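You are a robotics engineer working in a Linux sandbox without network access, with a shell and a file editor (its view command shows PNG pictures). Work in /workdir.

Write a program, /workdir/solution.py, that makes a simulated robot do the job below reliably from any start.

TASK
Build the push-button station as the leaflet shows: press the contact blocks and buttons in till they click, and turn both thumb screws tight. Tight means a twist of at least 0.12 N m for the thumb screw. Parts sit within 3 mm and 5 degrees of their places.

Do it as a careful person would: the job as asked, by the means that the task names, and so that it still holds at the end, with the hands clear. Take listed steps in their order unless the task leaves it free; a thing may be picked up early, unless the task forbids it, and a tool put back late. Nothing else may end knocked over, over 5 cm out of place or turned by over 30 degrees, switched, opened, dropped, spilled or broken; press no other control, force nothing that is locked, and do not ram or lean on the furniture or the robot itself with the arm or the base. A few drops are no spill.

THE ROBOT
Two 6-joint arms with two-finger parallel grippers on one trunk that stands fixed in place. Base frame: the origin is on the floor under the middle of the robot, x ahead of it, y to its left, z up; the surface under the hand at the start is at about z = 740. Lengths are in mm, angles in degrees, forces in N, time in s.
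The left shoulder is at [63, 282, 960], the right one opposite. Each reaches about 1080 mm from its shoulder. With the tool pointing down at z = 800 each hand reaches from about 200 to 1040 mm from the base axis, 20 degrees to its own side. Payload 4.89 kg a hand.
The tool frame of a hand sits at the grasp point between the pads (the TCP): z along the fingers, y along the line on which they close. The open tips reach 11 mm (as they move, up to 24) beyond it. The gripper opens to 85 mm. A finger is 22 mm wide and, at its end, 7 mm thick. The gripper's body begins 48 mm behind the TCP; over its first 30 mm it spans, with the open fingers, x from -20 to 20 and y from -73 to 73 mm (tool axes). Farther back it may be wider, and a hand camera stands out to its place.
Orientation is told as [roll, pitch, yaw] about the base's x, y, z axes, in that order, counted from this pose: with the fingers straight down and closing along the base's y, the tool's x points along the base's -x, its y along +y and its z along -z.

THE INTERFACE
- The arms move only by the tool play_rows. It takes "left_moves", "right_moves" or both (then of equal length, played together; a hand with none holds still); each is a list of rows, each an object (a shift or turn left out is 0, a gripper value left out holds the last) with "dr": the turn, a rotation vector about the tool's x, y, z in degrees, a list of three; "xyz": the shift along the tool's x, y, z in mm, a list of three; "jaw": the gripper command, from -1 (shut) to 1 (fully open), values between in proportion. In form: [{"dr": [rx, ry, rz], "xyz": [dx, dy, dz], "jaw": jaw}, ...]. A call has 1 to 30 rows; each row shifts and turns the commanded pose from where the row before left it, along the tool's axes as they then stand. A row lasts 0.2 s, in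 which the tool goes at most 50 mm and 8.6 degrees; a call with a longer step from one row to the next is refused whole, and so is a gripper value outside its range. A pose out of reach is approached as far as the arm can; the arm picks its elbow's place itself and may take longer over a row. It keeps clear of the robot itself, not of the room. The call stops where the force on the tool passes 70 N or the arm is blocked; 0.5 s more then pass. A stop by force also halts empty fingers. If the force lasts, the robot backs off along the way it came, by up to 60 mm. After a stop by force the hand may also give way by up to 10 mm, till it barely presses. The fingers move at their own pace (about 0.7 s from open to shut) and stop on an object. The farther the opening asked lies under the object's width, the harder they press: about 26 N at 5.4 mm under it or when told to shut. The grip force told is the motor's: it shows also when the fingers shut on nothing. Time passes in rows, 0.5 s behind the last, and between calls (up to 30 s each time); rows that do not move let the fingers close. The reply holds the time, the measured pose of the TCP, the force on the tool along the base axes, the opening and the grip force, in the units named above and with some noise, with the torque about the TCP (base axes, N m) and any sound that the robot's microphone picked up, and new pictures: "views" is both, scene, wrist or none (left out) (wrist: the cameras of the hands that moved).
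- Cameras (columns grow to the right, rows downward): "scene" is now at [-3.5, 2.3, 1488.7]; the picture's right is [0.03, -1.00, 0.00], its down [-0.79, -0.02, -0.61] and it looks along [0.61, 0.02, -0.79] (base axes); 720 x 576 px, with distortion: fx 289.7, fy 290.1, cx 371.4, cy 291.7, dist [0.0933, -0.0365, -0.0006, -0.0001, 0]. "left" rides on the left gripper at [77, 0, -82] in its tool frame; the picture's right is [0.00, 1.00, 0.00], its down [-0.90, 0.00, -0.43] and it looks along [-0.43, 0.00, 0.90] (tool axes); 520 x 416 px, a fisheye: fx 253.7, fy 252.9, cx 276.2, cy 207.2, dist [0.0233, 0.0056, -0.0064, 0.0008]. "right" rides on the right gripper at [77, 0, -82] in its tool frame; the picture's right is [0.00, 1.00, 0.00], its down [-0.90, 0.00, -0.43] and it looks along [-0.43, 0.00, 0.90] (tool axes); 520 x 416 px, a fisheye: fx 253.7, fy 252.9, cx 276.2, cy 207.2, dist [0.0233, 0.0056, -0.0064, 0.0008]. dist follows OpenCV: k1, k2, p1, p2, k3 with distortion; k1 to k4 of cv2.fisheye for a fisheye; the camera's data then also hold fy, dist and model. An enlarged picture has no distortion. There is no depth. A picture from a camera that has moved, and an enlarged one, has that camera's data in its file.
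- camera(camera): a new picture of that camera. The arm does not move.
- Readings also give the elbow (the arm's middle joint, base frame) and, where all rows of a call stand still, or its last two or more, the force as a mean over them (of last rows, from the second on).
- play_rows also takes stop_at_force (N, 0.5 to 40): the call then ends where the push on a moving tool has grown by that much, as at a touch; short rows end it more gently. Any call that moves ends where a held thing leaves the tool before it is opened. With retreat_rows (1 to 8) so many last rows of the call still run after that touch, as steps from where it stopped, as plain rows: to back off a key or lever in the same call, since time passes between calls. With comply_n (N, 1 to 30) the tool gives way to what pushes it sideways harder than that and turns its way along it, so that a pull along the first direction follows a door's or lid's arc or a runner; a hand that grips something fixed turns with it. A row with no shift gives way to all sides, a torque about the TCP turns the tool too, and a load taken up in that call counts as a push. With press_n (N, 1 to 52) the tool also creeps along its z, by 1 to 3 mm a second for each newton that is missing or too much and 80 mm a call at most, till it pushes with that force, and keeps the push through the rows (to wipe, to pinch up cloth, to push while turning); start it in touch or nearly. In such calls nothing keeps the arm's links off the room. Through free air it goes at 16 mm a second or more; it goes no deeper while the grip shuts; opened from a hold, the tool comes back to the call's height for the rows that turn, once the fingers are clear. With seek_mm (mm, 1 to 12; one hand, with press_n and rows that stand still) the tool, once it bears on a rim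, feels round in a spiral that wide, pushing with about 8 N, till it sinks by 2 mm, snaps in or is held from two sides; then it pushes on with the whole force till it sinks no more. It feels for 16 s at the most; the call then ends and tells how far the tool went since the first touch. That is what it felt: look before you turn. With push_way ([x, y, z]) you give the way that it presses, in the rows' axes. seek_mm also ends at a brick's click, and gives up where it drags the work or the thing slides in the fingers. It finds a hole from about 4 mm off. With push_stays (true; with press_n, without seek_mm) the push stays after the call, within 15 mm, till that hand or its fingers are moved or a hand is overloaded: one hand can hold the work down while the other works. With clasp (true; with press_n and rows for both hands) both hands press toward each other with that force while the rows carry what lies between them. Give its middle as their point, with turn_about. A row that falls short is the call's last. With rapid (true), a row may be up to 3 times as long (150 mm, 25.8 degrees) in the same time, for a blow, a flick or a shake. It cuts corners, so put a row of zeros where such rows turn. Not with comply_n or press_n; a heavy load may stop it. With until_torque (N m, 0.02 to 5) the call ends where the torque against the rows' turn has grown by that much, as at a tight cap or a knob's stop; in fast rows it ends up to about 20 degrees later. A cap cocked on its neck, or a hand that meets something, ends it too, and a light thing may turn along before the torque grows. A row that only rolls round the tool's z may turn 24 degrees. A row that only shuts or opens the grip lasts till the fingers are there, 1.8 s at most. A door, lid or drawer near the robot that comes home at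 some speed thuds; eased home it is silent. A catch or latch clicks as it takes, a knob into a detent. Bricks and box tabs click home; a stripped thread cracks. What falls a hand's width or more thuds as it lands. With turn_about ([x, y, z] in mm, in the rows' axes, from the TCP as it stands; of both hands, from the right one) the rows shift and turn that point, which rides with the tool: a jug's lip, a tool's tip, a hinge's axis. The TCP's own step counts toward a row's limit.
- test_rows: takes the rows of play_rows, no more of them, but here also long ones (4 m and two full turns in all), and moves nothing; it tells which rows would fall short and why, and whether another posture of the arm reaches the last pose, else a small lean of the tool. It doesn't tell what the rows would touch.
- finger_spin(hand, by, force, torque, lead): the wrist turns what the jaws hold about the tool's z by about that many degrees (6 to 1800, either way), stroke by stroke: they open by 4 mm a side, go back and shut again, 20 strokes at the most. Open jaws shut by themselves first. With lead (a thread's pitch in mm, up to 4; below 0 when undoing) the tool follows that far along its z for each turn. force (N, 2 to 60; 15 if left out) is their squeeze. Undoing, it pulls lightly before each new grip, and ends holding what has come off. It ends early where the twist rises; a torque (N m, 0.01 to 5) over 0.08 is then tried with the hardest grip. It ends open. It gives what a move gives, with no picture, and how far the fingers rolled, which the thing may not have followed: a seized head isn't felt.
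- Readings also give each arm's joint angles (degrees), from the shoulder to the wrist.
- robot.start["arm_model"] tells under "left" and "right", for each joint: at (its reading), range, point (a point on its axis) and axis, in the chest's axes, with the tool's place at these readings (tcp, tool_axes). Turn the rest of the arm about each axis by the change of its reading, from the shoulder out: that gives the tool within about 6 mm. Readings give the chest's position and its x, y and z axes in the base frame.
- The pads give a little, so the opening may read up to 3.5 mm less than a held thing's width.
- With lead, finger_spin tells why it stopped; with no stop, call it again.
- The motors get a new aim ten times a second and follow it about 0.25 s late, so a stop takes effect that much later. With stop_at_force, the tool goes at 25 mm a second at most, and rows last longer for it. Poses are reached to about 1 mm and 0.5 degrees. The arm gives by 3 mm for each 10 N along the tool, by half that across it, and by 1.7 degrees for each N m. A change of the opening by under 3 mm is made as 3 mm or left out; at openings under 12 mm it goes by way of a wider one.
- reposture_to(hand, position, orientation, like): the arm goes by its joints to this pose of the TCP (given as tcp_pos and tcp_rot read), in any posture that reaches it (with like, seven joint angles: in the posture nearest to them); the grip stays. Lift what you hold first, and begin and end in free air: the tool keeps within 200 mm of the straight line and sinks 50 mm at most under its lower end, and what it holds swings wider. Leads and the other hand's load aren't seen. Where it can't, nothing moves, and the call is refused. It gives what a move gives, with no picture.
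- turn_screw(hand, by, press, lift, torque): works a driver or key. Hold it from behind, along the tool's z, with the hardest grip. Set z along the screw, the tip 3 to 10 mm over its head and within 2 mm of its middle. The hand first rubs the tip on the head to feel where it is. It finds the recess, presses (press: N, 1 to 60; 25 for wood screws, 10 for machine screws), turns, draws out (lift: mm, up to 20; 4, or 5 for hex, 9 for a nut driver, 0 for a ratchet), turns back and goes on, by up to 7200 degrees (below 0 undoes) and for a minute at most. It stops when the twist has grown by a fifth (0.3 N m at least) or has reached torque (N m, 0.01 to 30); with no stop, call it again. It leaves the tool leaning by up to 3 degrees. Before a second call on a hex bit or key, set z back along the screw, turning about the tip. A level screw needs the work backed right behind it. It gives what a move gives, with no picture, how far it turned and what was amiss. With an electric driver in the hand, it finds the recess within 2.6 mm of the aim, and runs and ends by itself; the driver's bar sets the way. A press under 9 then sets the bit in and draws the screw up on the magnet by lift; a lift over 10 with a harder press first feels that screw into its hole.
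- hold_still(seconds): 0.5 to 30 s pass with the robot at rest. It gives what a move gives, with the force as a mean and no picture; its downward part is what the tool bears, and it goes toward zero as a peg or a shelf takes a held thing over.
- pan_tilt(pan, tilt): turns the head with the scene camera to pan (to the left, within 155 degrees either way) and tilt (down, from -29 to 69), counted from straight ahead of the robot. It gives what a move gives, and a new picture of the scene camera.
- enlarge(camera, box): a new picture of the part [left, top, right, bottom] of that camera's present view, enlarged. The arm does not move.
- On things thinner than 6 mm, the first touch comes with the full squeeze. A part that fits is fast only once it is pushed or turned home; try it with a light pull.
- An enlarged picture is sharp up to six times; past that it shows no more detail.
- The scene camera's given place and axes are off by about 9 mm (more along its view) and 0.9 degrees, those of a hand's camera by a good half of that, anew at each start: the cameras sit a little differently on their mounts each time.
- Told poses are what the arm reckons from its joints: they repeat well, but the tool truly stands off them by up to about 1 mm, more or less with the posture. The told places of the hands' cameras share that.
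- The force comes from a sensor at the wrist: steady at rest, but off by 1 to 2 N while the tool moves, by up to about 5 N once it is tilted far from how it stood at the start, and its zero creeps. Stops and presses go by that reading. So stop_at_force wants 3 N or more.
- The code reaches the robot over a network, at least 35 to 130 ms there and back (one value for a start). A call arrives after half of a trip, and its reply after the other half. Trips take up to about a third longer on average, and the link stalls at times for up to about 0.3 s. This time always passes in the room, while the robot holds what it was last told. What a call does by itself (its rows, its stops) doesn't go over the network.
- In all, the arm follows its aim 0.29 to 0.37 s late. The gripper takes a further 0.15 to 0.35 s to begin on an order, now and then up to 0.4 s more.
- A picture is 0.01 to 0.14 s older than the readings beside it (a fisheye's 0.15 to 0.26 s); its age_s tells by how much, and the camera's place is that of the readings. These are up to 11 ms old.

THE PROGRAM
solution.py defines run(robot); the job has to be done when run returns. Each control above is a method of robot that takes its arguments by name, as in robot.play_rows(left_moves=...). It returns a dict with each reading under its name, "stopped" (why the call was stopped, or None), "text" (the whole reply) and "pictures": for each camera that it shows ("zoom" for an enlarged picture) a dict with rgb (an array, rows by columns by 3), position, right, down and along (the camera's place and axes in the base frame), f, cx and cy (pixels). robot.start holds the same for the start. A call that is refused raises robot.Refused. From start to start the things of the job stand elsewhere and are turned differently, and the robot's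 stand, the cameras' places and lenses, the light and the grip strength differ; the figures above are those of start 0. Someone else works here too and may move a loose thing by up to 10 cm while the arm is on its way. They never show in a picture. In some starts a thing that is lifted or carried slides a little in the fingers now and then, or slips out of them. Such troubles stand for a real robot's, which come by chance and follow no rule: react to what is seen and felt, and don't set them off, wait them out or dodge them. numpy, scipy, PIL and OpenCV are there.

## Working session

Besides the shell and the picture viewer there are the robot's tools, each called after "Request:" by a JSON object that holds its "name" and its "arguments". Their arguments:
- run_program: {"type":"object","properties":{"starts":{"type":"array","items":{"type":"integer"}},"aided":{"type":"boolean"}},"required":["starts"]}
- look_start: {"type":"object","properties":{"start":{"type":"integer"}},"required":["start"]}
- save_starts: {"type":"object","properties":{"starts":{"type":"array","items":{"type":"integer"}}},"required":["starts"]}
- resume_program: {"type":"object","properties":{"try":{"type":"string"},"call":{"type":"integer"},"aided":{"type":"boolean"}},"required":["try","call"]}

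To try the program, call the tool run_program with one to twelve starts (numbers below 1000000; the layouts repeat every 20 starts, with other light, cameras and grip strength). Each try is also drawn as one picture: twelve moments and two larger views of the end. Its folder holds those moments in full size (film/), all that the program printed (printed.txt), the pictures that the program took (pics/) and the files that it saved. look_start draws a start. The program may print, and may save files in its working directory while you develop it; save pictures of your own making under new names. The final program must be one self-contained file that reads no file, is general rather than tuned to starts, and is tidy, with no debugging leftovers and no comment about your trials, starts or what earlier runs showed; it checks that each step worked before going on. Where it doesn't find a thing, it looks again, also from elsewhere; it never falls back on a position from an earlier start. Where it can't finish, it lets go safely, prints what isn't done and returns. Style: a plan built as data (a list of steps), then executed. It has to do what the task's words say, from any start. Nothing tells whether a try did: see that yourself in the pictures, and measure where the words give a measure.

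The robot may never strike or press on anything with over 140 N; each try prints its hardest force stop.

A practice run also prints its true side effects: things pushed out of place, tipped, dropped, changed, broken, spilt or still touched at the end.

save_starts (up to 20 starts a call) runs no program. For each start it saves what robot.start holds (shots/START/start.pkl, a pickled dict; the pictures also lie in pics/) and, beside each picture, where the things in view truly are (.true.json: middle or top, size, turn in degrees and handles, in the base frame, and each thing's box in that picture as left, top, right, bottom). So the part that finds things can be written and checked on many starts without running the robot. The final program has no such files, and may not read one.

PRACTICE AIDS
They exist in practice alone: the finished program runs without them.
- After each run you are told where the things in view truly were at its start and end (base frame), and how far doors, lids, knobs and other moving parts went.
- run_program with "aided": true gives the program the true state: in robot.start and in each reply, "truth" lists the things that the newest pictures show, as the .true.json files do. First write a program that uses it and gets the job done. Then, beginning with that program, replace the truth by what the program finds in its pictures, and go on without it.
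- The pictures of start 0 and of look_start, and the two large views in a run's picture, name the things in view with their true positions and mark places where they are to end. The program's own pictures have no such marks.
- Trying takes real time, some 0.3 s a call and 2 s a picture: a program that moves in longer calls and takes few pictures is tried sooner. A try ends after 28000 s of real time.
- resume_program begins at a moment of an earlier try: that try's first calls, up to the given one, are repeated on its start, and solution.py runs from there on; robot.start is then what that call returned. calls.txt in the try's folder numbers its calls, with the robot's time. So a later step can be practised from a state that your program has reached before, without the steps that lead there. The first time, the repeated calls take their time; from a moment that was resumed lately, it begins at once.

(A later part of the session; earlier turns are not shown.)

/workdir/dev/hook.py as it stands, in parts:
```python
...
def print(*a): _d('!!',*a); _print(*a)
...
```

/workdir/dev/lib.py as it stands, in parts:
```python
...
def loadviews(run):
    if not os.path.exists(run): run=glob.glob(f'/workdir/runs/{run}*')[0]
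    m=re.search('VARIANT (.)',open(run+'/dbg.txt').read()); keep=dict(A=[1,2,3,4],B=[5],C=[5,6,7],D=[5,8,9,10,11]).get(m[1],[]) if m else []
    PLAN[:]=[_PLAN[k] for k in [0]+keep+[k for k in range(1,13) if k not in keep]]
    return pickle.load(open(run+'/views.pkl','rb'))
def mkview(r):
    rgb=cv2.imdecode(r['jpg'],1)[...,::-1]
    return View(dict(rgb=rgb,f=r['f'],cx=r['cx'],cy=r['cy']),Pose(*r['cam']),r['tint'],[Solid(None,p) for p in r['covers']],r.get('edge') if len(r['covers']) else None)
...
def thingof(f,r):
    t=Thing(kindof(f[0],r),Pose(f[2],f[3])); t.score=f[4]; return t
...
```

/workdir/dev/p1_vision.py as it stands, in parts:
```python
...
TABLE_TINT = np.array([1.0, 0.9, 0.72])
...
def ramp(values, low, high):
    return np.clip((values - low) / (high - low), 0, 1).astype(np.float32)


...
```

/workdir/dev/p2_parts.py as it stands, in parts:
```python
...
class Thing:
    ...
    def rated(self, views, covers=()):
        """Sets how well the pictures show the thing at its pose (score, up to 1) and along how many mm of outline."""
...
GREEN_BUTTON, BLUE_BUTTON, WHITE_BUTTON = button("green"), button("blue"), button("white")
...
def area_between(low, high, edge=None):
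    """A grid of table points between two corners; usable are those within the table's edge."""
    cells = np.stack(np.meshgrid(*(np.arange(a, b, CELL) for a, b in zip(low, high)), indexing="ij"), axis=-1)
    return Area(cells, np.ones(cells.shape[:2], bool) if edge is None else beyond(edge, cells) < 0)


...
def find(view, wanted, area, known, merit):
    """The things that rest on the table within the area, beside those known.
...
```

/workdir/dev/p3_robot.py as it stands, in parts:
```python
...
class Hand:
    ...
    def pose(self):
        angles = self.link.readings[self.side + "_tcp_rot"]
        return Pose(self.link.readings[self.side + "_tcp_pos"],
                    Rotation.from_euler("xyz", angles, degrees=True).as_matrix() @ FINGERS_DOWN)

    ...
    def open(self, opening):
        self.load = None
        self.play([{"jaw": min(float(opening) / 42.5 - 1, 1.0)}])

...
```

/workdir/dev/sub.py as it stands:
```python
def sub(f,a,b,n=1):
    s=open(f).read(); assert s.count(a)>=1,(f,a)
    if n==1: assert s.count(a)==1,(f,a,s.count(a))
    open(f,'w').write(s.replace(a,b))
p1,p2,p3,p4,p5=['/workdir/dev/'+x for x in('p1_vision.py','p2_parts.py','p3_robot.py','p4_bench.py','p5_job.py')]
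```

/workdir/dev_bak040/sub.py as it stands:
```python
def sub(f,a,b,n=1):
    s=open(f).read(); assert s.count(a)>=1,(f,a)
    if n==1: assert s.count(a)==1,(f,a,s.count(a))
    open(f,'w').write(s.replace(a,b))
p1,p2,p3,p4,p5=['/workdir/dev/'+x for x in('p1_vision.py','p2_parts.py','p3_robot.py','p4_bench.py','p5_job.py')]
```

```bash
cd /workdir; cat dev/p1_vision.py
```

```text
"""Builds the push-button station: contact blocks, lid, thumb screws, buttons.

The scene camera finds the parts, a hand camera measures them by fitting their outlines, and every
part is lined up in a picture that shows it together with its place. Units: mm, degrees, N.
"""
import contextlib
import copy
import functools
import itertools
import re
from collections import Counter, namedtuple

import cv2
import numpy as np
from scipy import ndimage
from scipy.optimize import least_squares
from scipy.spatial import ConvexHull, cKDTree
from scipy.spatial.distance import cdist
from scipy.spatial.transform import Rotation


class Setback(Exception):
    """Something did not go as planned; the step may be tried again."""


class Unreachable(Setback):
    """This hand cannot get there."""


class Mismatch(Setback):
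    """A thing is not what or where it was taken to be."""


# ---------------------------------------------------------------- geometry

TABLE = 740.0
WORK_CORNERS = (165.0, -540.0), (900.0, 540.0)
X, Y, Z = np.eye(3)
FINGERS_DOWN = np.diag([-1.0, 1.0, -1.0])


def turn(vector):
    return Rotation.from_rotvec(np.array(vector, float), degrees=True).as_matrix()


def turn_of(matrix):
    return Rotation.from_matrix(matrix).as_rotvec(degrees=True)


def turn_between(start, end):
    """The shortest turn, as a vector in degrees, that takes one direction to the other."""
    axis = np.cross(start, end)
    return axis / max(length(axis), 1e-9) * np.degrees(np.arctan2(length(axis), np.dot(start, end)))


def wrap(angle, period=360.0):
    return (angle + period / 2) % period - period / 2


def bearing(vector):
    return float(np.degrees(np.arctan2(vector[1], vector[0])))


def length(vector):
    return float(np.linalg.norm(vector))


class Pose:
    """A place p and axes R (columns). pose @ other chains poses; pose(points) maps points."""

    def __init__(self, p=(0, 0, 0), R=None):
        self.p = np.array(p, float)
        self.R = np.eye(3) if R is None else np.array(R, float)

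    def __call__(self, points):
        return np.asarray(points, float) @ self.R.T + self.p

    def __matmul__(self, other):
        return Pose(self(other.p), self.R @ other.R)

    def inverse(self):
        return Pose(-self.R.T @ self.p, self.R.T)

    def shifted(self, by):
        return Pose(self.p + by, self.R)

    @property
    def yaw(self):
        """Heading of the pose, read from its y axis, which stays level in all poses used here."""
        return float(wrap(bearing(self.R[:, 1]) - 90))


def level(x, y, z, yaw=0.0):
    return Pose((x, y, z), turn(Z * yaw))


def beyond(edge, points):
    """How far points lie outside the table's edge, which is given as a convex hull's line equations."""
    return (np.asarray(points)[..., :2] @ edge[:, :2].T + edge[:, 2]).max(axis=-1)


def tool_axes(yaw, tilt=0.0):
    """Fingers down, then tilted about their closing line (above 0 lifts the camera) and turned."""
    return turn(Z * yaw) @ turn(Y * tilt) @ FINGERS_DOWN


# ---------------------------------------------------------------- shapes

class Solid:
    """A convex piece of a shape, a flat mark or a bore.

    Its outline is looked for if it has a colour. If it hides, it covers what lies behind it.
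    """

    def __init__(self, colour, points, hides=True, bore=False):
        self.colour, self.points, self.bore = colour, np.array(points, float), bore
        self.bulky = not bore and np.linalg.matrix_rank(self.points - self.points[0], tol=1e-6) == 3
        self.hides = hides and self.bulky
        self.planes = np.unique(ConvexHull(self.points).equations.round(5), axis=0) if self.bulky else np.empty((0, 4))

    def at(self, pose):
        moved, normals = copy.copy(self), self.planes[:, :3] @ pose.R.T
        moved.points, moved.planes = pose(self.points), np.column_stack([normals, self.planes[:, 3] - normals @ pose.p])
        return moved

    def distance(self, points):
        """About how far points lie outside the solid (below 0: inside)."""
        return (points @ self.planes[:, :3].T + self.planes[:, 3]).max(axis=1)

    def skin(self):
        """Points spread over the surface."""
        low, high = self.points.min(axis=0), self.points.max(axis=0)
        spacing = 6.0 if length(high - low) < 300 else 10.0
        ticks = [np.linspace(a, b, int((b - a) / spacing) + 2) for a, b in zip(low, high)]
        points = np.array(list(itertools.product(*ticks)))
        return np.vstack([self.points[::2], points[np.abs(self.distance(points) + 1.5) < 2.5]])

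    def crossed(self, eye, points, grown, beyond):
        """Which of the sight lines from eye to the points (or on beyond them) pass through the solid."""
        start = self.planes[:, :3] @ eye + self.planes[:, 3] - grown
        rate = (points - eye) @ self.planes[:, :3].T
        when = -start / np.where(np.abs(rate) < 1e-9, 1e-9, rate)
        enter = np.where(rate < 0, when, 0).max(axis=1)
        leave = np.where(rate >= 0, when, np.inf if beyond else 1).min(axis=1)
        return enter < (leave if beyond else np.minimum(leave, 1))


def box(xs, ys, zs):
    return list(itertools.product(xs, ys, zs))


def both(half, middle=0.0):
    return middle - half, middle + half


def drum(*rings, x=0.0, sides=36):
    """Corner points of an upright round body, given as rings of (diameter, height)."""
    angles = np.linspace(0, 2 * np.pi, sides, endpoint=False)
    return [(x + d / 2 * np.cos(a), d / 2 * np.sin(a), z) for d, z in rings for a in angles]


def placed(shape, pose):
    return [solid.at(pose) for solid in shape]


# ---------------------------------------------------------------- pictures

TABLE_TINT = np.array([1.0, 0.9, 0.72])
COLOURLESS = ("white", "grey", "black", "steel")
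EDGE_MIX = {"green": (-1, 1, 0), "red": (1, -1, 0), "blue": (-1, 0, 1), "yellow": (0, 1, -1), "grey": (-1, 0, 0.8),
            "white": (-0.5, 0, 1), "steel": (-0.5, 0, 1), "black": (-0.4, -0.4, -0.2), "facet": (0.6, 0.6, 0)}


def ramp(values, low, high):
    return np.clip((values - low) / (high - low), 0, 1).astype(np.float32)


def sample(image, uv):
    uv = np.asarray(uv)
    return ndimage.map_coordinates(image, [uv[..., 1], uv[..., 0]], order=1, mode="nearest")


def table_tint(rgb):
    """The colour of the table top in a picture that shows much of it, read where it is neither dark nor overexposed."""
    pixels = cv2.blur(rgb, (5, 5))[::3, ::3].reshape(-1, 3) + 1.0
    pixels = pixels[(pixels[:, 1] > 0.4 * np.percentile(pixels[:, 1], 80)) & (pixels.max(axis=1) < 250)]
    ratios, tint = pixels / pixels[:, :1], TABLE_TINT
    for window in (0.28, 0.14, 0.07):
        near = ratios[np.abs(ratios - tint).max(axis=1) < window]
        tint = np.median(near, axis=0) if len(near) else tint
    return tint


class View:
    """An enlarged picture (no distortion) with its camera's pose: x right, y down, z along.

    Beyond the table's edge, colourless things cannot be told from the floor and are left out.
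    """

    def __init__(self, picture, camera, tint, covers=(), edge=None):
        self.camera, self.covers = camera, list(covers)
        self.f, self.centre = picture["f"], np.array([picture["cx"], picture["cy"]])
        self.rgb = (picture["rgb"] * (TABLE_TINT / tint)).astype(np.float32)
        self.size = np.array(self.rgb.shape[1::-1])
        soft = cv2.GaussianBlur(self.rgb, (0, 0), 1.2) / TABLE_TINT.astype(np.float32)
        r, g, b = np.log(soft + 4).transpose(2, 0, 1)
        plain = (np.abs(r - g) < 0.08) & (np.abs(b - g) < 0.1) & (g > np.percentile(g, 80) - 0.9)
        self.light = float(np.exp(np.median(g[plain]) if plain.mean() > 0.02 else np.percentile(g, 85)))
        shade = g - np.log(self.light)
        self.maps = {"green": ramp(g - np.maximum(r, b - 0.15) + 0.1 * ramp(shade, -1.1, -0.7), 0.22, 0.42),
                     "red": ramp(r - g, 0.45, 0.75),
                     "blue": ramp(b - np.maximum(r, g), 0.45, 0.7),
                     "yellow": ramp(np.minimum(r, g) - b, 0.3, 0.6) * ramp(r - g, -0.35, -0.15) * ramp(shade, -1.1, -0.8)}
        pixels = np.dstack(np.meshgrid(*map(np.arange, self.size)))
        self.backed = np.float32(np.ones_like(shade) if edge is None else beyond(edge, self.on_level(pixels, TABLE)) < 0)
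        neutral = self.backed * (1 - np.max(list(self.maps.values()), axis=0))
        self.maps["black"] = neutral * ramp(-shade, 0.6, 1.0)
        self.maps["grey"] = np.maximum(neutral * ramp(b - r, 0.045, 0.13), self.maps["black"])
        self.maps["white"] = self.maps["grey"] - self.maps["black"]
        self.maps["table"] = neutral - self.maps["grey"]
        self.shade, self.edges = shade, {}

    def edge_image(self, colour):
        if colour not in self.edges:
            mixed = self.rgb @ np.array(EDGE_MIX[colour], np.float32) / self.light
            self.edges[colour] = cv2.GaussianBlur(mixed, (0, 0), 1.0)
        return self.edges[colour]

    def project(self, points, camera=None):
        camera = camera or self.camera
        local = (np.asarray(points, float) - camera.p) @ camera.R
        return self.centre + self.f * local[..., :2] / np.maximum(local[..., 2:], 1.0)

    def on_level(self, uv, z):
        offset = (np.asarray(uv, float) - self.centre) / self.f
        rays = np.concatenate([offset, np.ones_like(offset[..., :1])], axis=-1) @ self.camera.R.T
        return self.camera.p + rays * (z - self.camera.p[2]) / np.minimum(rays[..., 2:], -0.05)

    def scale(self, point):
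        """Pixels to the mm at that point."""
        return self.f / max(float((point - self.camera.p) @ self.camera.R[:, 2]), 1.0)

    def shows(self, uv, margin=0):
        return ((uv >= margin) & (uv <= self.size - 1 - margin)).all(axis=-1)


Outline = namedtuple("Outline", "points normals colours")


def rim(view, solid, spacing):
    """Points along a solid's outline in the picture, with the outward direction at each."""
    if solid.bore:
        lower, upper = np.split(solid.points, 2)
        outward = upper - upper.mean(axis=0)
        corners = np.where((np.sum(outward * (view.camera.p - upper), axis=1) > 0)[:, None], upper, lower)
    else:
        order = cv2.convexHull(view.project(solid.points).astype(np.float32), returnPoints=False).ravel()
        corners = solid.points[order]
    uv = view.project(corners)
    sides = np.roll(uv, -1, axis=0) - uv
    spans = np.linalg.norm(sides, axis=1) + 1e-9
    ends = np.cumsum(spans)
    count = int(np.clip(ends[-1] / spacing, 12, 400))
    along = (np.arange(count) + 0.5) * ends[-1] / count
    k = np.searchsorted(ends, along)
    share = 1 - (ends[k] - along) / spans[k]
    points = corners[k] + (np.roll(corners, -1, axis=0) - corners)[k] * share[:, None]
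    normals = sides[k][:, ::-1] * [1, -1] / spans[k][:, None]
    normals *= np.sign(np.sum(normals * (view.project(points) - uv.mean(axis=0))))
    return points, normals


def outline(view, shape, covers=(), spacing=6.0):
    """The visible stretches of a placed shape's outlines."""
    eye, found = view.camera.p, []
    for solid in shape:
        if not solid.colour:
            continue
        points, normals = rim(view, solid, spacing)
        uv = view.project(points)
        seen = view.shows(uv, 3) & ((sample(view.backed, uv) > 0.5) | (solid.colour not in COLOURLESS))
        for other in shape:
            if other is solid or not other.bulky or not seen.any():
                continue
            if other.colour == solid.colour and solid.bulky:
                seen &= ~other.crossed(eye, points, 0.1, True)
            elif other.hides:
                seen &= ~other.crossed(eye, points, -0.15, False)
        for other in itertools.chain(view.covers, covers):
            if other.hides and seen.any():
                seen &= ~other.crossed(eye, points, 0.0, False)
        found.append((points[seen], normals[seen], np.full(seen.sum(), solid.colour)))
    return Outline(*(np.concatenate(column) for column in zip(*found)))


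def find_edges(view, line, reach):
    """For each outline point the nearby place where its colour ends, and how clear that edge is."""
    uv = view.project(line.points)
    steps = np.arange(-int(reach) - 2, int(reach) + 3)
    across = line.normals[:, ::-1] * [1, -1]
    probes = (uv[:, None, None] + line.normals[:, None, None] * steps[None, :, None, None]
              + across[:, None, None] * np.array([-2.0, 0.0, 2.0])[None, None, :, None])
    profile = np.zeros(probes.shape[:2])
    for colour in set(line.colours):
        chosen = line.colours == colour
        profile[chosen] = sample(view.edge_image(colour), probes[chosen]).mean(axis=2)
    drop = profile[:, :-2] - profile[:, 2:]
    drop = np.where((line.colours == "facet")[:, None], np.abs(drop), drop)
    steps = steps[1:-1]
    peak = (drop[:, 1:-1] >= drop[:, :-2]) & (drop[:, 1:-1] >= drop[:, 2:])
    merit = np.where(peak, drop[:, 1:-1], 0) * np.exp(-0.5 * (steps[1:-1] / reach) ** 2)
    best, rows = merit.argmax(axis=1) + 1, np.arange(len(uv))
    left, top, right = drop[rows, best - 1], drop[rows, best], drop[rows, best + 1]
    shift = steps[best] + np.clip(0.5 * (right - left) / np.maximum(2 * top - left - right, 1e-6), -0.5, 0.5)
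    return uv + line.normals * shift[:, None], ramp(top, 0.006, 0.03) * (merit.max(axis=1, initial=0) > 0)


def nudged(pose, change, axes):
    """The pose after a shift (first three) and a turn about its own origin (last three) along these axes."""
    return Pose(pose.p + axes @ change[:3], turn(axes @ change[3:]) @ pose.R)


ON_TABLE = (10, 10, 0, 0, 0, 20)
ON_LEVEL = (10, 10, 1, 0, 0, 20)
NEARLY_LEVEL = (10, 10, 10, 2, 2, 5)
ANYHOW = (10, 10, 10, 20, 20, 20)


def fit(views, shape, pose, free=ON_TABLE, axes=np.eye(3), covers=(), reach=3.0):
    """Moves a shape till its outlines lie on the pictures' edges.

    free tells how far it is expected to shift along and turn about the axes (0: not at all).
    """
    free = np.array(free, float)
    loose, change = free > 0, np.zeros(6)
    scale = np.mean([view.scale(pose.p) for view in views])
    for span in np.maximum(np.array([1, 1, 0.6, 0.35, 0.2, 0.1]) * reach * scale, 3):
        now = nudged(pose, change, axes)
        lines = [outline(view, placed(shape, now), covers) for view in views]
        edges, clear = zip(*(find_edges(view, line, span) for view, line in zip(views, lines)))
        clear = np.concatenate(clear)
        if len(clear) < 10:
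            return pose
        trust = clear * 8 * len(views) / (len(clear) * max(0.25 * scale, 0.5) ** 2)

        def misses(guess):
            move = nudged(pose, guess, axes) @ now.inverse()
            return np.concatenate([np.sum((view.project(move(line.points)) - found) * line.normals, axis=1)
                                   for view, line, found in zip(views, lines, edges)])

        for _ in range(4):
            miss = misses(change)
            slopes = np.column_stack([(misses(change + 0.01 * unit) - miss) / 0.01 for unit in np.eye(6)[loose]])
            weight = trust / (1 + (miss / max(0.25 * span, 0.7)) ** 2) ** 2
            normal = slopes.T @ (slopes * weight[:, None]) + np.diag(free[loose] ** -2)
            change[loose] -= np.linalg.solve(normal, slopes.T @ (weight * miss) + change[loose] / free[loose] ** 2)
    return nudged(pose, change, axes)


def contrast(view, line, shifts, depths):
    """For each shift, how much of its colour lies just inside the outline and not just outside.

    Black may shine white, steel may look dark, and a facet's edge shows as a step in the shading.
    """
    uv = view.project(line.points[None] + np.asarray(shifts)[:, None])
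    total, maps = np.zeros(len(uv)), view.maps
    for colour, depth in itertools.product(set(line.colours), depths):
        chosen = line.colours == colour
        inner, outer = (tuple(np.clip(np.rint(uv[:, chosen] + out * line.normals[chosen]), 0, view.size - 1).astype(int).T[::-1])
                        for out in (-depth, depth))
        if colour == "facet":
            step = (maps["green"][inner] + maps["red"][inner]) * ramp(np.abs(view.shade[inner] - view.shade[outer]), 0.08, 0.25)
        elif colour == "steel":
            step = np.maximum(maps["white"][inner] - maps["white"][outer], ramp(view.shade[outer] - view.shade[inner], 0.15, 0.4))
        else:
            step = maps[colour][inner] - maps[colour][outer]
        if colour == "black":
            step = step + 0.6 * maps["white"][inner] * (1 - maps["grey"][outer])
        total += step.sum(axis=0)
    return total / (len(depths) * len(line.points))


def search(views, shape, poses, radius, covers=(), step=1.5, ways=(X, Y)):
    """Each pose shifted along the ways by up to radius to where it matches best: (score, pose), best first."""
    ticks = np.arange(-int(radius / step), int(radius / step) + 1) * step
    shifts = np.array([shift for shift in itertools.product(ticks, repeat=len(ways)) if length(shift) <= radius]) @ np.array(ways)
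    found = []
    for pose in poses:
        solids, scores = placed(shape, pose), np.zeros(len(shifts))
        for view in views:
            depth = max(step * view.scale(pose.p), 1.5)
            line = outline(view, solids, covers, spacing=1.7 * depth)
            if len(line.points) >= 10:
                scores += contrast(view, line, shifts, (depth, 2 * depth)) / len(views)
        found.append((float(scores.max()), pose.shifted(shifts[scores.argmax()])))
    return sorted(found, key=lambda match: -match[0])
```

```bash
cd /workdir; cat dev/hook.py | head -80; cat dev/show.py; sed -n '/^def refitted/,$p' dev/p2_parts.py
```

```text
# ================= dev only =================
import pickle as _pk, time as _tm, traceback as _tb, sys as _sys
_log=open('dbg.txt','w'); _B={}; _views=[]
def _d(*a):
    b=_B.get('link'); _log.write(f"{b.readings['clock'] if b else 0:.0f} v{_B.get('v','')} "+' '.join(map(str,a))+'\n'); _log.flush()
def _P(p): return f"{np.round(p.p,1).tolist()}/{np.round(turn_of(p.R),1).tolist()}"
def _T(t): return f"<{t.kind.name} t{np.degrees(np.arccos(np.clip(t.pose.R[2,2],-1,1))):.0f} {np.round(t.middle,1).tolist()} y{t.pose.yaw:.1f} s{t.score:.2f}>"
def _F(x):
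    if isinstance(x,Thing): return _T(x)
    if isinstance(x,Pose): return _P(x)
    if isinstance(x,Hand): return x.side
    if isinstance(x,Kind): return x.name
    if isinstance(x,Step): return x.title
    if isinstance(x,(Bench,View)): return ''
    if isinstance(x,np.ndarray): return str(np.round(x,1).tolist())
    if isinstance(x,(float,np.floating)): return f'{x:.2f}'
    if isinstance(x,(list,tuple)): return '['+' '.join(_F(y) for y in x[:14])+']'
    return str(x)
def _wrap(owner,name,after=None,args=True):
    f=getattr(owner,name) if owner else globals()[name]
    def g(*a,**k):
        t=_tm.process_time(); r=f(*a,**k)
        _d(name,' '.join(_F(x) for x in a) if args else '','->',_F(r),after(a,r) if after else '',f'({_tm.process_time()-t:.1f}s)' if _tm.process_time()-t>1 else '')
        return r
    if owner: setattr(owner,name,g)
    else: globals()[name]=g
_call=Link.call
def _c(self,control,**k):
    _B['link']=self; r=_call(self,control,**k)
    if control=='enlarge' and r.get('truth') is not None: _B['truth']=r['truth']
    if 'left the tool' in str(r.get('stopped')): _d('DROP at',r['left_tcp_pos'],r['right_tcp_pos'])
    if r.get('truth'): _B['truth']=r['truth']
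    ex={a:b for a,b in r.items() if b and not a.startswith(('clock','text','pictures','truth','chest','head','left_','right_','left joints','right joints','taken','every','stopped in','left hand would','right hand would','hardest press','stops so far'))}
    if control=='test_rows' and 'short' in r['text']: _d('  test',r['text'][:150])
    if ex: _d('  ',control,{a:(b.split('; the commanded')[0].replace('the force on the tool changed by as much as was asked','touch')[-90:] if isinstance(b,str) else b) for a,b in ex.items()})
    return r
Link.call=_c
_vi=View.__init__
def _v(self,picture,camera,tint,covers=(),edge=None):
    _vi(self,picture,camera,tint,covers,edge); b=_B.get('bench')
    self.rec=dict(n=len(_views),jpg=cv2.imencode('.png',picture['rgb'][...,::-1])[1],f=picture['f'],cx=picture['cx'],cy=picture['cy'],cam=(camera.p,camera.R),tint=tint,
      covers=[s.points for s in covers],truth=_B.get('truth'),clock=_B['link'].readings['clock'],fits=[],who=_sys._getframe(2).f_code.co_name,
      hands={h.side:((h.pose.p,h.pose.R),h.opening,(h.load.kind.name,h.grip.use,h.load.pose.p,h.load.pose.R,h.leeway) if h.load else None) for h in b.hands},fitted=len(b.fitted),parts=[(k.name,p.p) for k,p in b.fitted],things=[(t.kind.name,0,t.pose.p,t.pose.R,t.score) for t in b.things],edge=b.edge)
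    _views.append(self.rec); _B['v']=self.rec['n']
View.__init__=_v
_lk=Thing.rated
def _rated(thing,views,covers=()):
    _lk(thing,views,covers)
    for view in views: view.rec['fits'].append((thing.kind.name,len(views),thing.pose.p,thing.pose.R,thing.score))
    return thing
Thing.rated=_rated
_bi=Bench.__init__
def _b(self,*a): _B['bench']=self; _bi(self,*a)
Bench.__init__=_b
_seen=[]
def _news(b):
    new=[t for t in b.things if not any(t is o for o in _seen)]; _seen[:]=b.things
    miss=(Counter([STAND,LEAFLET])+b.loose)-Counter(t.kind for t in b.things)
    return (' '.join(_T(t) for t in new) if len(new)<5 else f'{len(new)} new, min score {min(t.score for t in new):.2f} odd '+' '.join(_T(t) for t in new if not np.allclose(t.pose.R[2],t.kind.rests[0].R[2],atol=0.02)))+f' clutter {len(b.clutter)} '+('MISSING '+str([k.name for k in miss.elements()]) if miss else '')
_wrap(Bench,'survey',lambda a,r:_news(a[0]))
_wrap(Bench,'measure'); _wrap(Bench,'calibrate',lambda a,r:_P(a[1].mount)); _wrap(Bench,'locate',lambda a,r:_tt(r)); _wrap(Bench,'hunt'); _wrap(Bench,'set_down')
def _L(h):
    l=h.load; z=l.pose.R[:,2]; return f"mid{np.round(l.middle,1).tolist()} pitch{np.degrees(np.arctan2(z[0],-z[2])):.1f}"
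def _tr(h):
    T=_B.get('truth')
    if not T: return ''
    k=h.load.kind; c=h.held.pose((k.skin.min(axis=0)+k.skin.max(axis=0))/2)
    t=min(T,key=lambda t:length(np.array(t['centre'])-c)); return f"err{np.round(h.pose.R.T@(c-t['centre']),1).tolist()} truetilt {t['tilt']} vs {np.degrees(np.arccos(min(1,h.held.pose.R[2,2]))):.0f}"
def _tt(t):
    T=_B.get('truth')
    if not T or t is None: return ''
    k=t.kind; c=t.pose((k.skin.min(axis=0)+k.skin.max(axis=0))/2); u=min(T,key=lambda u:length(np.array(u['centre'])-c))
    return f"true {u['name']} err{np.round(c-u['centre'],1).tolist()} tilt {u['tilt']}"
_wrap(Head,'correct',lambda a,r:_P(a[0].error),False)
_wrap(Hand,'take',lambda a,r:f'{a[0].side} {a[0].load.kind.name} {a[0].grip.use}{a[0].grip.width} {a[0].opening} {_L(a[0])} lean{lean_of(a[0].pose):.0f}',False); _wrap(Hand,'check_load',lambda a,r:_L(a[0])+f" s{max(f[4] for f in a[1].rec['fits']):.2f} "+_tr(a[0]))
_wrap(Hand,'feel',lambda a,r:np.round(a[0].pose.p-a[1].p,1),False); _wrap(Hand,'press',lambda a,r:np.round(a[0].pose.p,1))
_wrap(Bench,'sight_station',lambda a,r:"s"+"/".join(f"{f[4]:.2f}" for f in a[1][0].rec['fits'][-5:]),False); _wrap(None,'misfit'); _wrap(None,'carry_out')
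_print=print
# show.py run n1,n2 [size] [c]: views with best fits
import sys; exec(open('/workdir/dev/lib.py').read())
V=loadviews(sys.argv[1]); ns=[int(x) for x in sys.argv[2].split(',')]; size=int(sys.argv[3]) if len(sys.argv)>3 else 420
mode=sys.argv[4] if len(sys.argv)>4 else ''
ims=[]
for n in ns:
    r=V[n]; v=mkview(r); best=[]
    for f in sorted(r['fits'],key=lambda f:-f[4]):
        t=thingof(f,r)
        if all(length(t.middle-o.middle)>15 or (o.kind.name!=t.kind.name and (o.kind.oblong or t.kind.oblong)) for o in best): best.append(t)
    print(n,r['who'],v.size,[(t.kind.name,round(t.score,2)) for t in best][:16])
    im=drawcovers(v,draw(v,[t.shape for t in best] if 'n' not in mode else []))
    cv2.putText(im,str(n),(5,25),0,0.9,(255,255,0),2)
    rs=lambda im: cv2.resize(im,(size,int(size*im.shape[0]/im.shape[1])),interpolation=cv2.INTER_AREA)
    ims.append(rs(im))
    if 'c' in mode: ims.append(rs(classes(v)))
sheet(ims,max(1,min(len(ims),1400//size)))
def refitted(views, thing, covers=(), free=ON_TABLE, reach=3.0):
    centring = Pose(-thing.kind.middle)
    found = fit(views, placed(thing.kind.shape, centring), Pose(thing.middle, thing.pose.R), free, covers=covers, reach=reach)
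    return Thing(thing.kind, found @ centring).rated(views, covers)


def identify(view, kind, sign, point, yaw, covers):
    """The way to rest on the table that best matches a patch; the kind's usual one wins a close call."""
    pixel, matches = view.project(point), []
    for number, rest in enumerate(kind.rests):
        if kind.oblong:
            yaws = [yaw + half + off for half in range(0, kind.period, 180) for off in (-3, 0, 3)]
        else:
            yaws = range(0, kind.period if abs(rest.R[2, 2]) > 0.99 else 360, 15)
        middle = view.on_level(pixel, TABLE + rest(sign.middle)[2])
        poses = [Pose(middle, turn(Z * angle) @ rest.R) @ Pose(-sign.middle) for angle in yaws]
        benefit = 0 if number else 0.15 / max(view.scale(point), 1)
        matches += [(score + benefit, benefit, pose)
                    for score, pose in search([view], kind.shape, poses, 9 if kind.oblong else 6, covers)[:3]]
    best = max(match[0] for match in matches)
    things = [(refitted([view], Thing(kind, pose), covers), benefit) for score, benefit, pose in matches if score >= best - 0.35]
    return max(things, key=lambda entry: entry[0].support(entry[1]))[0]


def covers_near(things, point, within=45.0):
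    return [solid for thing in things if thing.near(point, within) for solid in thing.shape if solid.hides]


def find(view, wanted, area, known, merit):
    """The things that rest on the table within the area, beside those known.

    wanted tells how many of each kind, merit how far a match is to be believed.
    """
    wanted, found = Counter(wanted), []
    for number, kind in itertools.product(range(2), list(wanted)):
        if not wanted[kind] or number >= len(kind.signs):
            continue
        rivals = [kind] if number else [other for other in wanted if (other.colour, other.oblong) == (kind.colour, kind.oblong)]
        others, options = [*known, *found], []
        count = sum(wanted[rival] for rival in rivals) + 5
        for point, yaw in patches(view, kind, kind.signs[number], area, others, count):
            covers = covers_near(others, point)
            options.append(max((identify(view, rival, rival.signs[number], point, yaw, covers) for rival in rivals), key=merit))
        for thing in sorted(options, key=merit, reverse=True):
            if merit(thing) > SURE and wanted[thing.kind] and all(length(thing.middle - other.middle) > 15 for other in found):
                wanted[thing.kind] -= 1
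                found.append(thing)
    return found


def find_table_edge(view):
    """The line equations of the hull round the bare table top."""
    area = area_between(*WORK_CORNERS)
    bare = ndimage.binary_opening(laid_out(view, view.maps["table"], area, 0) > 0.5, np.ones((15, 15)))
    if bare.sum() < 100:
        raise Setback("the table is not in sight")
    return ConvexHull(area.cells[bare]).equations


def find_leaflet(view):
    """The leaflet, which stands at the back of the table, in a list; an empty list if it does not show."""
    poses = [level(760, 0, TABLE, yaw) for yaw in range(-120, -59, 5)]
    score, pose = search([view], LEAFLET.shape, poses, 300, step=10)[0]
    return [refitted([view], Thing(LEAFLET, pose), reach=10)] if score > 0.25 else []


def find_clutter(view, area, known):
    """Points that fill whatever stands on the table beside the known things."""
    unknown = (1 - view.maps["table"]) * (1 - silhouette(view, [solid for thing in known for solid in thing.shape], 9))
    inside = Area(area.cells, ndimage.binary_erosion(area.usable, iterations=6))
    taken = ndimage.binary_opening(laid_out(view, unknown, inside, 15) > 0.6, np.ones((4, 4)))
    cells = area.cells[::2, ::2][taken[::2, ::2]]
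    return np.vstack([np.column_stack([cells, np.full(len(cells), TABLE + z)]) for z in range(10, 91, 20)])


def clumps(views, kind, sign, area, known):
    """Up to two places in space, as (point, long axis), where all views show the sign's colour."""
    ticks = [np.arange(low, high, 4.0) for low, high in zip((*area.cells[0, 0], TABLE + 4), (*area.cells[-1, -1], TABLE + 90))]
    grid = np.stack(np.meshgrid(*ticks, indexing="ij"), axis=-1)
    point, votes, found = grid[:, :, 4].mean(axis=(0, 1)), np.ones(grid.shape[:3]), []
    for view in views:
        uv = view.project(grid)
        blurred = cv2.GaussianBlur(unexplained(view, sign.colour, known, 1, rest=0.25), (0, 0), 4 * view.scale(point))
        votes *= (0.03 + sample(blurred, uv) * view.shows(uv)) ** (1 / len(views))
    while len(found) < 2 and votes.max() > 0.3:
        labels, _ = ndimage.label(votes > 0.6 * votes.max())
        points = grid[labels > 0 if kind.oblong else labels == labels.flat[votes.argmax()]]
        middle = points.mean(axis=0)
        found.append((middle, np.linalg.svd(points - middle, full_matrices=False)[2][0]))
        votes[labels == labels.flat[votes.argmax()]] = 0
        votes[np.linalg.norm((grid - middle)[..., :2], axis=-1) < kind.size * 0.8] = 0
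    return found


def attitudes(kind, axis):
    """Axes that cover the ways in which a thing can lie; for an oblong one along the given axis, but for half turns."""
    if kind.oblong:
        return [turn(Z * (bearing(axis) + yaw)) @ turn(Y * pitch) @ turn(X * roll)
                for yaw in (-4, 0, 4) for pitch in (-12, -6, 0, 6, 12) for roll in range(90, 270, 12)]
    return [turn(Z * yaw) @ turn(Y * tilt) @ turn(Z * spin) for tilt in range(0, 181, 18)
            for yaw in np.linspace(0, 360, 1 + int(19 * np.sin(np.radians(tilt))), endpoint=False)
            for spin in range(0, kind.period, 20)]


def find_anyhow(views, kind, area, known, merit, likely=()):
    """A thing of this kind within the area, however it lies and on whatever; None if there is none.

    A clear match at rest on the table, away from other things, is taken at once. Other matches at rest and
    the likely poses win a close call.
    """
    def covers(point):
        return covers_near(known, point, kind.size / 2 + 30)

    def settled(pose, *rounds):
        thing = Thing(faceted, pose)
        for free, reach in rounds:
            thing = refitted(views, thing, covers(thing.middle), free, reach)
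        return thing

    def possible(thing):
        gaps = [min(solid.distance(thing.shape[0].points).min() + 5, solid.distance(thing.middle[None])[0])
                for solid in covers_near(known, thing.middle)]
        return merit(thing) > SURE and min([*gaps, thing.pose(kind.corners)[:, 2].min() - TABLE + 5]) > 0

    resting = [refitted(views, thing, covers(thing.middle)) for view in views for thing in find(view, [kind], area, known, merit)]
    best = max(resting, key=Thing.support, default=None)
    if best and merit(best) > CLEAR and not covers_near(known, best.middle, kind.size / 2 + 15):
        return best
    faceted, step = copy.copy(kind), 4 if kind.oblong else 2.5
    faceted.shape = [*kind.shape, *kind.facets]
    matches = [(settled(thing.pose, (ON_TABLE, 3)), 0.06) for thing in resting]
    matches += [(settled(pose, (NEARLY_LEVEL, 4), (NEARLY_LEVEL, 2)), 0.06) for pose in likely]
    for sign in kind.signs:
        for middle, axis in clumps(views, kind, sign, area, known):
            poses = [Pose(middle, axes) @ Pose(-sign.middle) for axes in attitudes(kind, axis)]
            poses = [pose for _, pose in search(views, kind.shape, poses, 3 * step, (), step, (X, Y, Z))]
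            poses = search(views, faceted.shape, poses[:60 + len(poses) // 15], 2 * step, covers(middle), step, (X, Y, Z))
            matches += [(settled(pose, (ANYHOW, 1.5 * step), (ANYHOW, 2)), 0) for _, pose in poses[:8]]
    if matches and (kind.oblong or kind.facets):
        best = max(matches, key=lambda entry: entry[0].score)[0]
        twins = [Pose(best.middle, best.pose.R @ turn(180 * axis)) @ Pose(-kind.middle) for axis in (X, Y, Z)]
        matches += [(settled(pose, (ANYHOW, 2)), 0) for pose in twins]
    matches = [(thing.support(benefit + merit(thing) - thing.score), thing) for thing, benefit in matches if possible(thing)]
    if not matches:
        return None
    best = max(matches, key=lambda entry: entry[0])[1]
    return Thing(kind, best.pose).rated(views, covers(best.middle))
```

```bash
cd /workdir; cat dev/lib.py; sed -n '/^def unexplained/,/^def refitted/p' dev/p2_parts.py; cat > /tmp/t1.py <<'E'
exec(open('/workdir/dev/lib.py').read())
V=loadviews('040_start114')
for n in (55,63,71,129):
    r=V[n]; im=cv2.imdecode(r['jpg'],1)[...,::-1]
    print(n,np.round(r['tint'],3), im.reshape(-1,3).max(axis=0))
    b=cv2.blur(im,(9,9))
    for y in range(40,520,80): print('  ',[tuple(int(c) for c in b[y,x]) for x in range(20,520,80)])
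E
python3 /tmp/t1.py
```

```text
"""dev: executes the program parts in one namespace"""
import re, pickle, glob, json, time, os
from PIL import Image
_D='/workdir/dev/'
for _f in sorted(glob.glob(_D+'p[0-9]_*.py')): exec(compile(open(_f).read(),_f,'exec'))
_PLAN=[s for s in PLAN if s.action not in (go_over,uncover)]
def campose(p):
    A=np.column_stack([p['right'],p['down'],p['along']]); U,_,V=np.linalg.svd(A)
    return Pose(p['position'],U@V)
def draw(view, shapes, covers=(), size=None, r=1):
    im=np.clip(view.rgb*170/view.light,0,255).astype(np.uint8).copy()
    for sh in shapes:
        l=outline(view,sh,covers,spacing=4)
        for u,v in view.project(l.points): cv2.circle(im,(int(round(u)),int(round(v))),r,(255,0,255),-1)
    return im if size is None else cv2.resize(im,(size,int(size*im.shape[0]/im.shape[1])),interpolation=cv2.INTER_AREA)
def classes(view):
    cols=dict(green=(0,200,0),red=(230,0,0),blue=(0,0,255),yellow=(240,220,0),table=(150,110,70))
    im=sum(view.maps[k][...,None]*np.array(c) for k,c in cols.items())
    im=im+(view.maps['grey']-view.maps['black']-view.maps['white']).clip(0,1)[...,None]*110+view.maps['white'][...,None]*255
    return im.clip(0,255).astype(np.uint8)
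def sheet(ims,cols,out='/workdir/pics/m.png'):
    h=max(i.shape[0] for i in ims); w=max(i.shape[1] for i in ims)
    W=np.zeros((h*((len(ims)+cols-1)//cols),w*cols,3),np.uint8)
    for k,i in enumerate(ims): W[k//cols*h:k//cols*h+i.shape[0],k%cols*w:k%cols*w+i.shape[1]]=i
    Image.fromarray(W).save(out)
KINDS={k.name:k for k in [GREEN_BLOCK,RED_BLOCK,GREEN_BUTTON,BLUE_BUTTON,WHITE_BUTTON,MUSHROOM,SCREW,LID,BASE,STAND,LEAFLET]}
def loadviews(run):
    if not os.path.exists(run): run=glob.glob(f'/workdir/runs/{run}*')[0]
    m=re.search('VARIANT (.)',open(run+'/dbg.txt').read()); keep=dict(A=[1,2,3,4],B=[5],C=[5,6,7],D=[5,8,9,10,11]).get(m[1],[]) if m else []
    PLAN[:]=[_PLAN[k] for k in [0]+keep+[k for k in range(1,13) if k not in keep]]
    return pickle.load(open(run+'/views.pkl','rb'))
def mkview(r):
    rgb=cv2.imdecode(r['jpg'],1)[...,::-1]
    return View(dict(rgb=rgb,f=r['f'],cx=r['cx'],cy=r['cy']),Pose(*r['cam']),r['tint'],[Solid(None,p) for p in r['covers']],r.get('edge') if len(r['covers']) else None)
def kindof(name,r):
    if name=='station' and 'parts' in r: return assembled([(KINDS[k],Pose(p)) for k,p in r['parts']])
    if name=='station': return assembled([(s.kind,s.place) for s in PLAN if s.kind][:r['fitted']])
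    return KINDS[name]
def thingof(f,r):
    t=Thing(kindof(f[0],r),Pose(f[2],f[3])); t.score=f[4]; return t
def drawcovers(view,im):
    for s in view.covers:
        h=cv2.convexHull(np.clip(view.project(s.points),-1e4,1e4).astype(np.int32)); cv2.polylines(im,[h],True,(0,255,255),1)
    return im
def unexplained(view, colour, known, margin, rest=0.0):
    """Where the picture shows a colour; where known things account for it, only this rest of it."""
    mask = np.zeros(view.size[::-1], np.uint8)
    for thing in known:
        for solid in sorted(thing.shape, key=lambda solid: solid.points[:, 2].max()):
            if thing.kind is LEAFLET or solid.bore or solid.colour in EXPLAINED_BY.get(colour, (colour,)):
                paint(mask, view, solid, margin)
            elif solid.colour == LID.colour:
                paint(mask, view, solid, margin, 0)
    return view.maps[colour] * (1 - (1 - rest) * mask) * (1 - silhouette(view, view.covers, 3))


def patches(view, kind, sign, area, known, count):
    """Up to count places, as (point, heading), that show a patch of the sign's colour and size."""
    height, half = kind.rests[0](sign.middle)[2], sign.size / 2
    plan = laid_out(view, unexplained(view, sign.colour, known, 3), area, height)
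    ticks = np.arange(-int(length(half) / CELL) - 6, int(length(half) / CELL) + 7) * CELL
    offsets = np.stack(np.meshgrid(ticks, ticks, indexing="ij"), axis=-1)
    yaws, answers = np.arange(0, 180 if kind.oblong else 1, 6), []
    for yaw in yaws:
        outside = (np.abs(offsets @ turn(Z * yaw)[:2, :2]) - half).max(axis=-1)
        inner, ring = outside < 0, (outside > 6) & (outside < 15)
        kernel = (inner / inner.sum() - ring / ring.sum()).astype(np.float32)
        answers.append(cv2.filter2D(plan, -1, kernel, borderType=cv2.BORDER_CONSTANT))
    best, found = np.max(answers, axis=0), []
    while len(found) < count and best.max() > 0.14:
        cell = np.unravel_index(best.argmax(), best.shape)
        found.append((np.append(area.cells[cell], TABLE + height), yaws[np.argmax([a[cell] for a in answers])]))
        best[np.linalg.norm(area.cells - area.cells[cell], axis=-1) < 1.5 * half[1] + 8] = 0
    return found


def refitted(views, thing, covers=(), free=ON_TABLE, reach=3.0):
55 [1.    0.923 0.785] [255 255 255]
   [(253, 253, 254), (254, 254, 254), (253, 254, 249), (254, 254, 247), (254, 254, 234), (254, 254, 223), (254, 254, 224)]
   [(254, 254, 253), (254, 254, 253), (254, 254, 243), (254, 254, 245), (253, 253, 236), (254, 254, 228), (254, 254, 222)]
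   [(253, 254, 251), (254, 254, 251), (254, 254, 240), (254, 254, 234), (254, 254, 234), (253, 253, 224), (254, 254, 217)]
   [(254, 254, 242), (254, 254, 248), (254, 254, 219), (254, 254, 254), (253, 243, 201), (254, 254, 230), (254, 254, 229)]
   [(254, 254, 236), (254, 254, 228), (253, 252, 209), (250, 249, 244), (254, 254, 212), (254, 254, 214), (255, 254, 226)]
   [(254, 254, 217), (253, 238, 194), (254, 244, 198), (254, 236, 191), (254, 238, 192), (254, 240, 198), (254, 254, 219)]
63 [1.    0.919 0.775] [255 255 255]
   [(254, 254, 234), (254, 254, 230), (254, 254, 225), (254, 254, 218), (254, 254, 233), (254, 254, 241), (254, 254, 239)]
   [(255, 255, 239), (254, 254, 231), (254, 252, 216), (233, 213, 178), (253, 242, 200), (254, 254, 234), (254, 254, 226)]
   [(254, 253, 238), (254, 254, 225), (243, 232, 197), (254, 251, 245), (173, 160, 135), (242, 223, 188), (254, 254, 217)]
   [(254, 254, 245), (254, 254, 233), (254, 254, 222), (254, 254, 251), (254, 253, 218), (254, 253, 213), (254, 254, 217)]
   [(74, 69, 64), (75, 71, 64), (254, 254, 245), (254, 254, 245), (254, 254, 243), (135, 131, 127), (87, 82, 74)]
   [(91, 88, 82), (119, 110, 93), (254, 254, 245), (254, 254, 254), (254, 254, 252), (112, 104, 89), (69, 66, 61)]
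71 [1.    0.919 0.773] [255 255 255]
   [(254, 254, 235), (254, 254, 235), (254, 254, 237), (254, 246, 206), (253, 238, 197), (254, 255, 233), (254, 254, 223)]
   [(254, 254, 238), (253, 254, 228), (254, 248, 209), (175, 162, 137), (228, 211, 176), (254, 253, 236), (254, 254, 243)]
   [(254, 254, 238), (254, 254, 241), (244, 225, 191), (248, 241, 217), (186, 170, 142), (254, 254, 224), (254, 255, 237)]
   [(255, 254, 243), (253, 253, 240), (254, 254, 222), (254, 254, 254), (254, 254, 226), (253, 254, 217), (254, 254, 226)]
   [(75, 71, 62), (106, 100, 88), (254, 254, 242), (254, 254, 237), (254, 254, 242), (96, 90, 79), (72, 67, 57)]
   [(71, 66, 58), (116, 107, 91), (253, 254, 239), (254, 253, 250), (254, 254, 253), (116, 108, 93), (66, 62, 53)]
129 [1.    0.92  0.777] [255 255 255]
   [(254, 254, 232), (254, 254, 219), (254, 254, 217), (254, 237, 198), (242, 225, 188), (253, 253, 219), (254, 251, 208)]
   [(254, 253, 225), (254, 253, 222), (254, 235, 197), (159, 147, 123), (221, 204, 171), (255, 254, 216), (254, 254, 231)]
   [(254, 254, 238), (254, 254, 231), (233, 214, 183), (229, 220, 199), (160, 146, 122), (254, 254, 217), (254, 254, 231)]
   [(254, 254, 230), (254, 254, 231), (255, 254, 218), (253, 253, 253), (252, 249, 216), (254, 254, 212), (254, 254, 220)]
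   [(78, 73, 64), (110, 104, 94), (254, 254, 229), (254, 254, 228), (254, 254, 235), (144, 137, 123), (187, 184, 162)]
   [(64, 60, 53), (113, 104, 87), (254, 254, 238), (254, 254, 244), (254, 254, 246), (85, 79, 69), (60, 55, 48)]
```

```bash
cd /workdir; cat > /tmp/t2.py <<'E'
import sys
exec(open('/workdir/dev/lib.py').read())
def variant(view,r,k):
    rgb=cv2.imdecode(r['jpg'],1)[...,::-1]
    soft = cv2.GaussianBlur(view.rgb, (0, 0), 1.2) / TABLE_TINT.astype(np.float32)
    R,g,b=np.log(soft+4).transpose(2,0,1)
    glare=ramp(soft[...,0],246,252)*max(-np.log(r['tint'][2])-k,0)
    neutral=view.maps['table']+view.maps['grey']
    m=view.maps
    m['grey']=np.maximum(neutral*ramp(b-R-glare,0.045,0.13),m['black']); m['white']=m['grey']-m['black']; m['table']=neutral-m['grey']
    return (soft[...,0]>250).mean()
for run in sorted(glob.glob('/workdir/runs/040_*'))+sorted(glob.glob('/workdir/runs/035_*')):
    V=loadviews(run); out=[]
    for r in V:
        fs=[f for f in r['fits'] if f[0] in('white button','thumb screw','station','leaflet') or 'base' in f[0]]
        if not fs: continue
        rgb=cv2.imdecode(r['jpg'],1)
        if (rgb[...,2]>250).mean()<0.01: continue
        f=max(fs,key=lambda f:f[4]+(f[0]=='white button')*0.3)
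        v=mkview(r); t=thingof(f,r); v.rec={'fits':[]}
        s0=t.rated([v]).score; gl=variant(v,r,0.15); s1=t.rated([v]).score
        if abs(s1-s0)>0.03 or (f[0]=='white button' and gl>0.3): out.append(f"{r['n']}{r['who'][:5]}/{f[0][:5]} g{gl:.2f} {s0:.2f}>{s1:.2f}")
    print(run[-12:],'; '.join(out),flush=True)
E
time python3 /tmp/t2.py
```

```text
040_start105 0surve/white g0.00 0.81>0.67; 8surve/white g0.01 0.80>0.65; 9surve/white g0.01 0.81>0.65; 14surve/white g0.01 0.81>0.66; 19surve/white g0.01 0.82>0.67; 24surve/white g0.01 0.81>0.66; 29surve/white g0.01 0.81>0.67; 34surve/white g0.01 0.82>0.67; 40surve/white g0.01 0.81>0.66; 41look_/thumb g0.08 0.74>0.82; 43look_/stati g0.43 0.80>0.77; 46surve/white g0.01 0.80>0.67; 50surve/white g0.01 0.82>0.67; 54surve/white g0.01 0.81>0.67; 55look_/white g0.20 0.84>0.50; 58surve/leafl g0.01 0.95>0.82
040_start110 
040_start114 55look_/white g0.94 0.18>0.00; 60look_/white g0.50 0.85>0.85; 61look_/white g0.95 0.64>0.83; 62look_/white g0.85 0.85>0.81; 63grasp/white g0.70 0.46>0.69; 65look_/white g0.74 0.22>0.24; 66look_/white g0.76 0.04>0.04; 67look_/white g0.75 0.22>0.22; 68look_/white g0.91 0.83>0.85; 69look_/white g0.95 0.76>0.86; 70look_/white g0.87 0.67>0.84; 71grasp/white g0.69 0.37>0.61; 73look_/white g0.74 0.13>0.13; 74look_/white g0.80 0.14>0.14; 75look_/white g0.73 0.15>0.15; 79look_/white g0.68 0.17>0.05; 80look_/white g0.64 0.07>0.00; 81look_/white g0.64 0.16>0.08; 82look_/white g0.76 0.78>0.78; 83look_/white g0.69 0.69>0.74; 84look_/white g0.69 0.42>0.42; 85look_/white g0.74 0.22>0.22; 86look_/white g0.46 0.17>0.17; 87look_/white g0.75 0.21>0.21; 88look_/white g0.61 0.20>0.26; 89look_/white g0.70 0.48>0.48; 90look_/white g0.62 0.41>0.41; 98look_/white g0.39 0.14>0.14; 99look_/white g0.57 0.02>0.08; 104look_/white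 g0.58 0.26>0.06; 105look_/white g0.78 0.19>0.02; 106look_/white g0.57 0.21>0.07; 107look_/white g0.46 0.36>0.36; 108look_/white g0.71 0.43>0.43; 109look_/white g0.33 0.41>0.41; 110look_/white g0.49 0.16>0.05; 111look_/white g0.51 0.15>-0.01; 112look_/white g0.45 0.11>0.11; 126look_/white g0.89 0.85>0.85; 127look_/white g0.88 0.85>0.84; 128look_/white g0.90 0.66>0.83; 129grasp/white g0.64 0.48>0.70; 130look_/white g0.53 0.55>0.60
040_start115 
040_start121 
040_start124 65look_/thumb g0.03 0.67>0.73; 71look_/thumb g0.13 0.72>0.76; 85look_/white g0.02 0.85>0.68; 87look_/stati g0.13 0.74>0.67
040_start127 
040_start128 
040_start134 
040_start138 13look_/stati g0.21 0.77>0.88; 56grasp/white g0.03 0.82>0.75; 57look_/white g0.37 0.61>0.70
/040_start81 
/040_start88 
/035_start60 0surve/white g0.12 0.76>0.68; 8surve/white g0.03 0.79>0.61; 9surve/white g0.03 0.78>0.60; 12surve/white g0.03 0.78>0.60; 22surve/white g0.03 0.78>0.60; 27surve/white g0.03 0.78>0.60; 30surve/white g0.03 0.78>0.60; 39surve/white g0.03 0.78>0.60; 46surve/white g0.03 0.78>0.61; 51surve/white g0.03 0.78>0.60; 56surve/white g0.03 0.78>0.60; 62surve/white g0.03 0.78>0.59; 68surve/white g0.03 0.78>0.60; 72surve/white g0.03 0.78>0.61; 76surve/white g0.02 0.77>0.59; 80surve/leafl g0.03 0.86>0.74
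/035_start61 
/035_start62 
/035_start63 
/035_start64 
/035_start65 
/035_start66 70look_/stati g0.01 0.70>0.62; 72look_/white g0.02 0.82>0.79
/035_start67 
/035_start68 
/035_start69 
/035_start70 0surve/white g0.00 0.80>0.67; 8surve/white g0.00 0.81>0.66; 9surve/white g0.00 0.78>0.64; 14surve/white g0.00 0.80>0.65; 19surve/white g0.00 0.80>0.66; 24surve/white g0.00 0.80>0.66; 29surve/white g0.00 0.77>0.63; 34surve/white g0.01 0.80>0.65; 35look_/thumb g0.02 0.77>0.80; 40surve/white g0.01 0.79>0.66; 43look_/stati g0.17 0.81>0.78; 46surve/white g0.01 0.79>0.66; 50surve/white g0.01 0.80>0.65; 53look_/stati g0.10 0.73>0.64; 54surve/white g0.01 0.80>0.66; 58surve/leafl g0.01 0.99>0.93
/035_start71 
real	0m40.881s
user	0m39.610s
sys	0m1.204s
```

```bash
cd /workdir; cat > /tmp/e1.py <<'E'
exec(open('/workdir/dev/sub.py').read())
sub(p1,'''        self.maps["grey"] = np.maximum(neutral * ramp(b - r, 0.045, 0.13), self.maps["black"])
''','''        clipped = ramp(soft[..., 0], 246, 252)
        glare = clipped * ramp(clipped.mean(), 0.35, 0.6) * max(-float(np.log(tint[2])) - 0.15, 0)
        self.maps["grey"] = np.maximum(neutral * ramp(b - r - glare, 0.045, 0.13), self.maps["black"])
''')
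sub(p1,'''    Beyond the table's edge, colourless things cannot be told from the floor and are left out.
''','''    Beyond the table's edge, colourless things cannot be told from the floor and are left out.
    Glare pales the table, so in an overexposed picture a pixel has to be whiter to count as white.
''')
E
python3 /tmp/e1.py
cat > /tmp/t3.py <<'E'
exec(open('/workdir/dev/lib.py').read())
V=loadviews('040_start114')
for n in (55,60,61,62,63,68,69,70,71,126,127,128,129):
    r=V[n]; v=mkview(r)
    tr=[t for t in V[128]['truth'] if 'white' in t['name']][0]['centre']
    p=np.array(tr)
    area=area_between(p[:2]-60,p[:2]+60,r['edge'])
    f=find(v,{WHITE_BUTTON:1},area,[],lambda t:t.score*min(t.seen/45,1))
    print(n,r['who'],[(np.round(t.middle-p,1).tolist(),round(t.score,2),round(t.pose.R[2,2],2)) for t in f])
E
python3 /tmp/t3.py; grep -n "^SURE\|^CLEAR\|SURE," dev/p2_parts.py | head
```

```text
193:SURE, CLEAR = 0.42, 0.72Traceback (most recent call last):
  File "/tmp/t3.py", line 5, in <module>
    tr=[t for t in V[128]['truth'] if 'white' in t['name']][0]['centre']
       ~~~~~~~~~~~~~~~~~~~~~~~~~~~~~~~~~~~~~~~~~~~~~~~~~~~~^^^
IndexError: list index out of range
```

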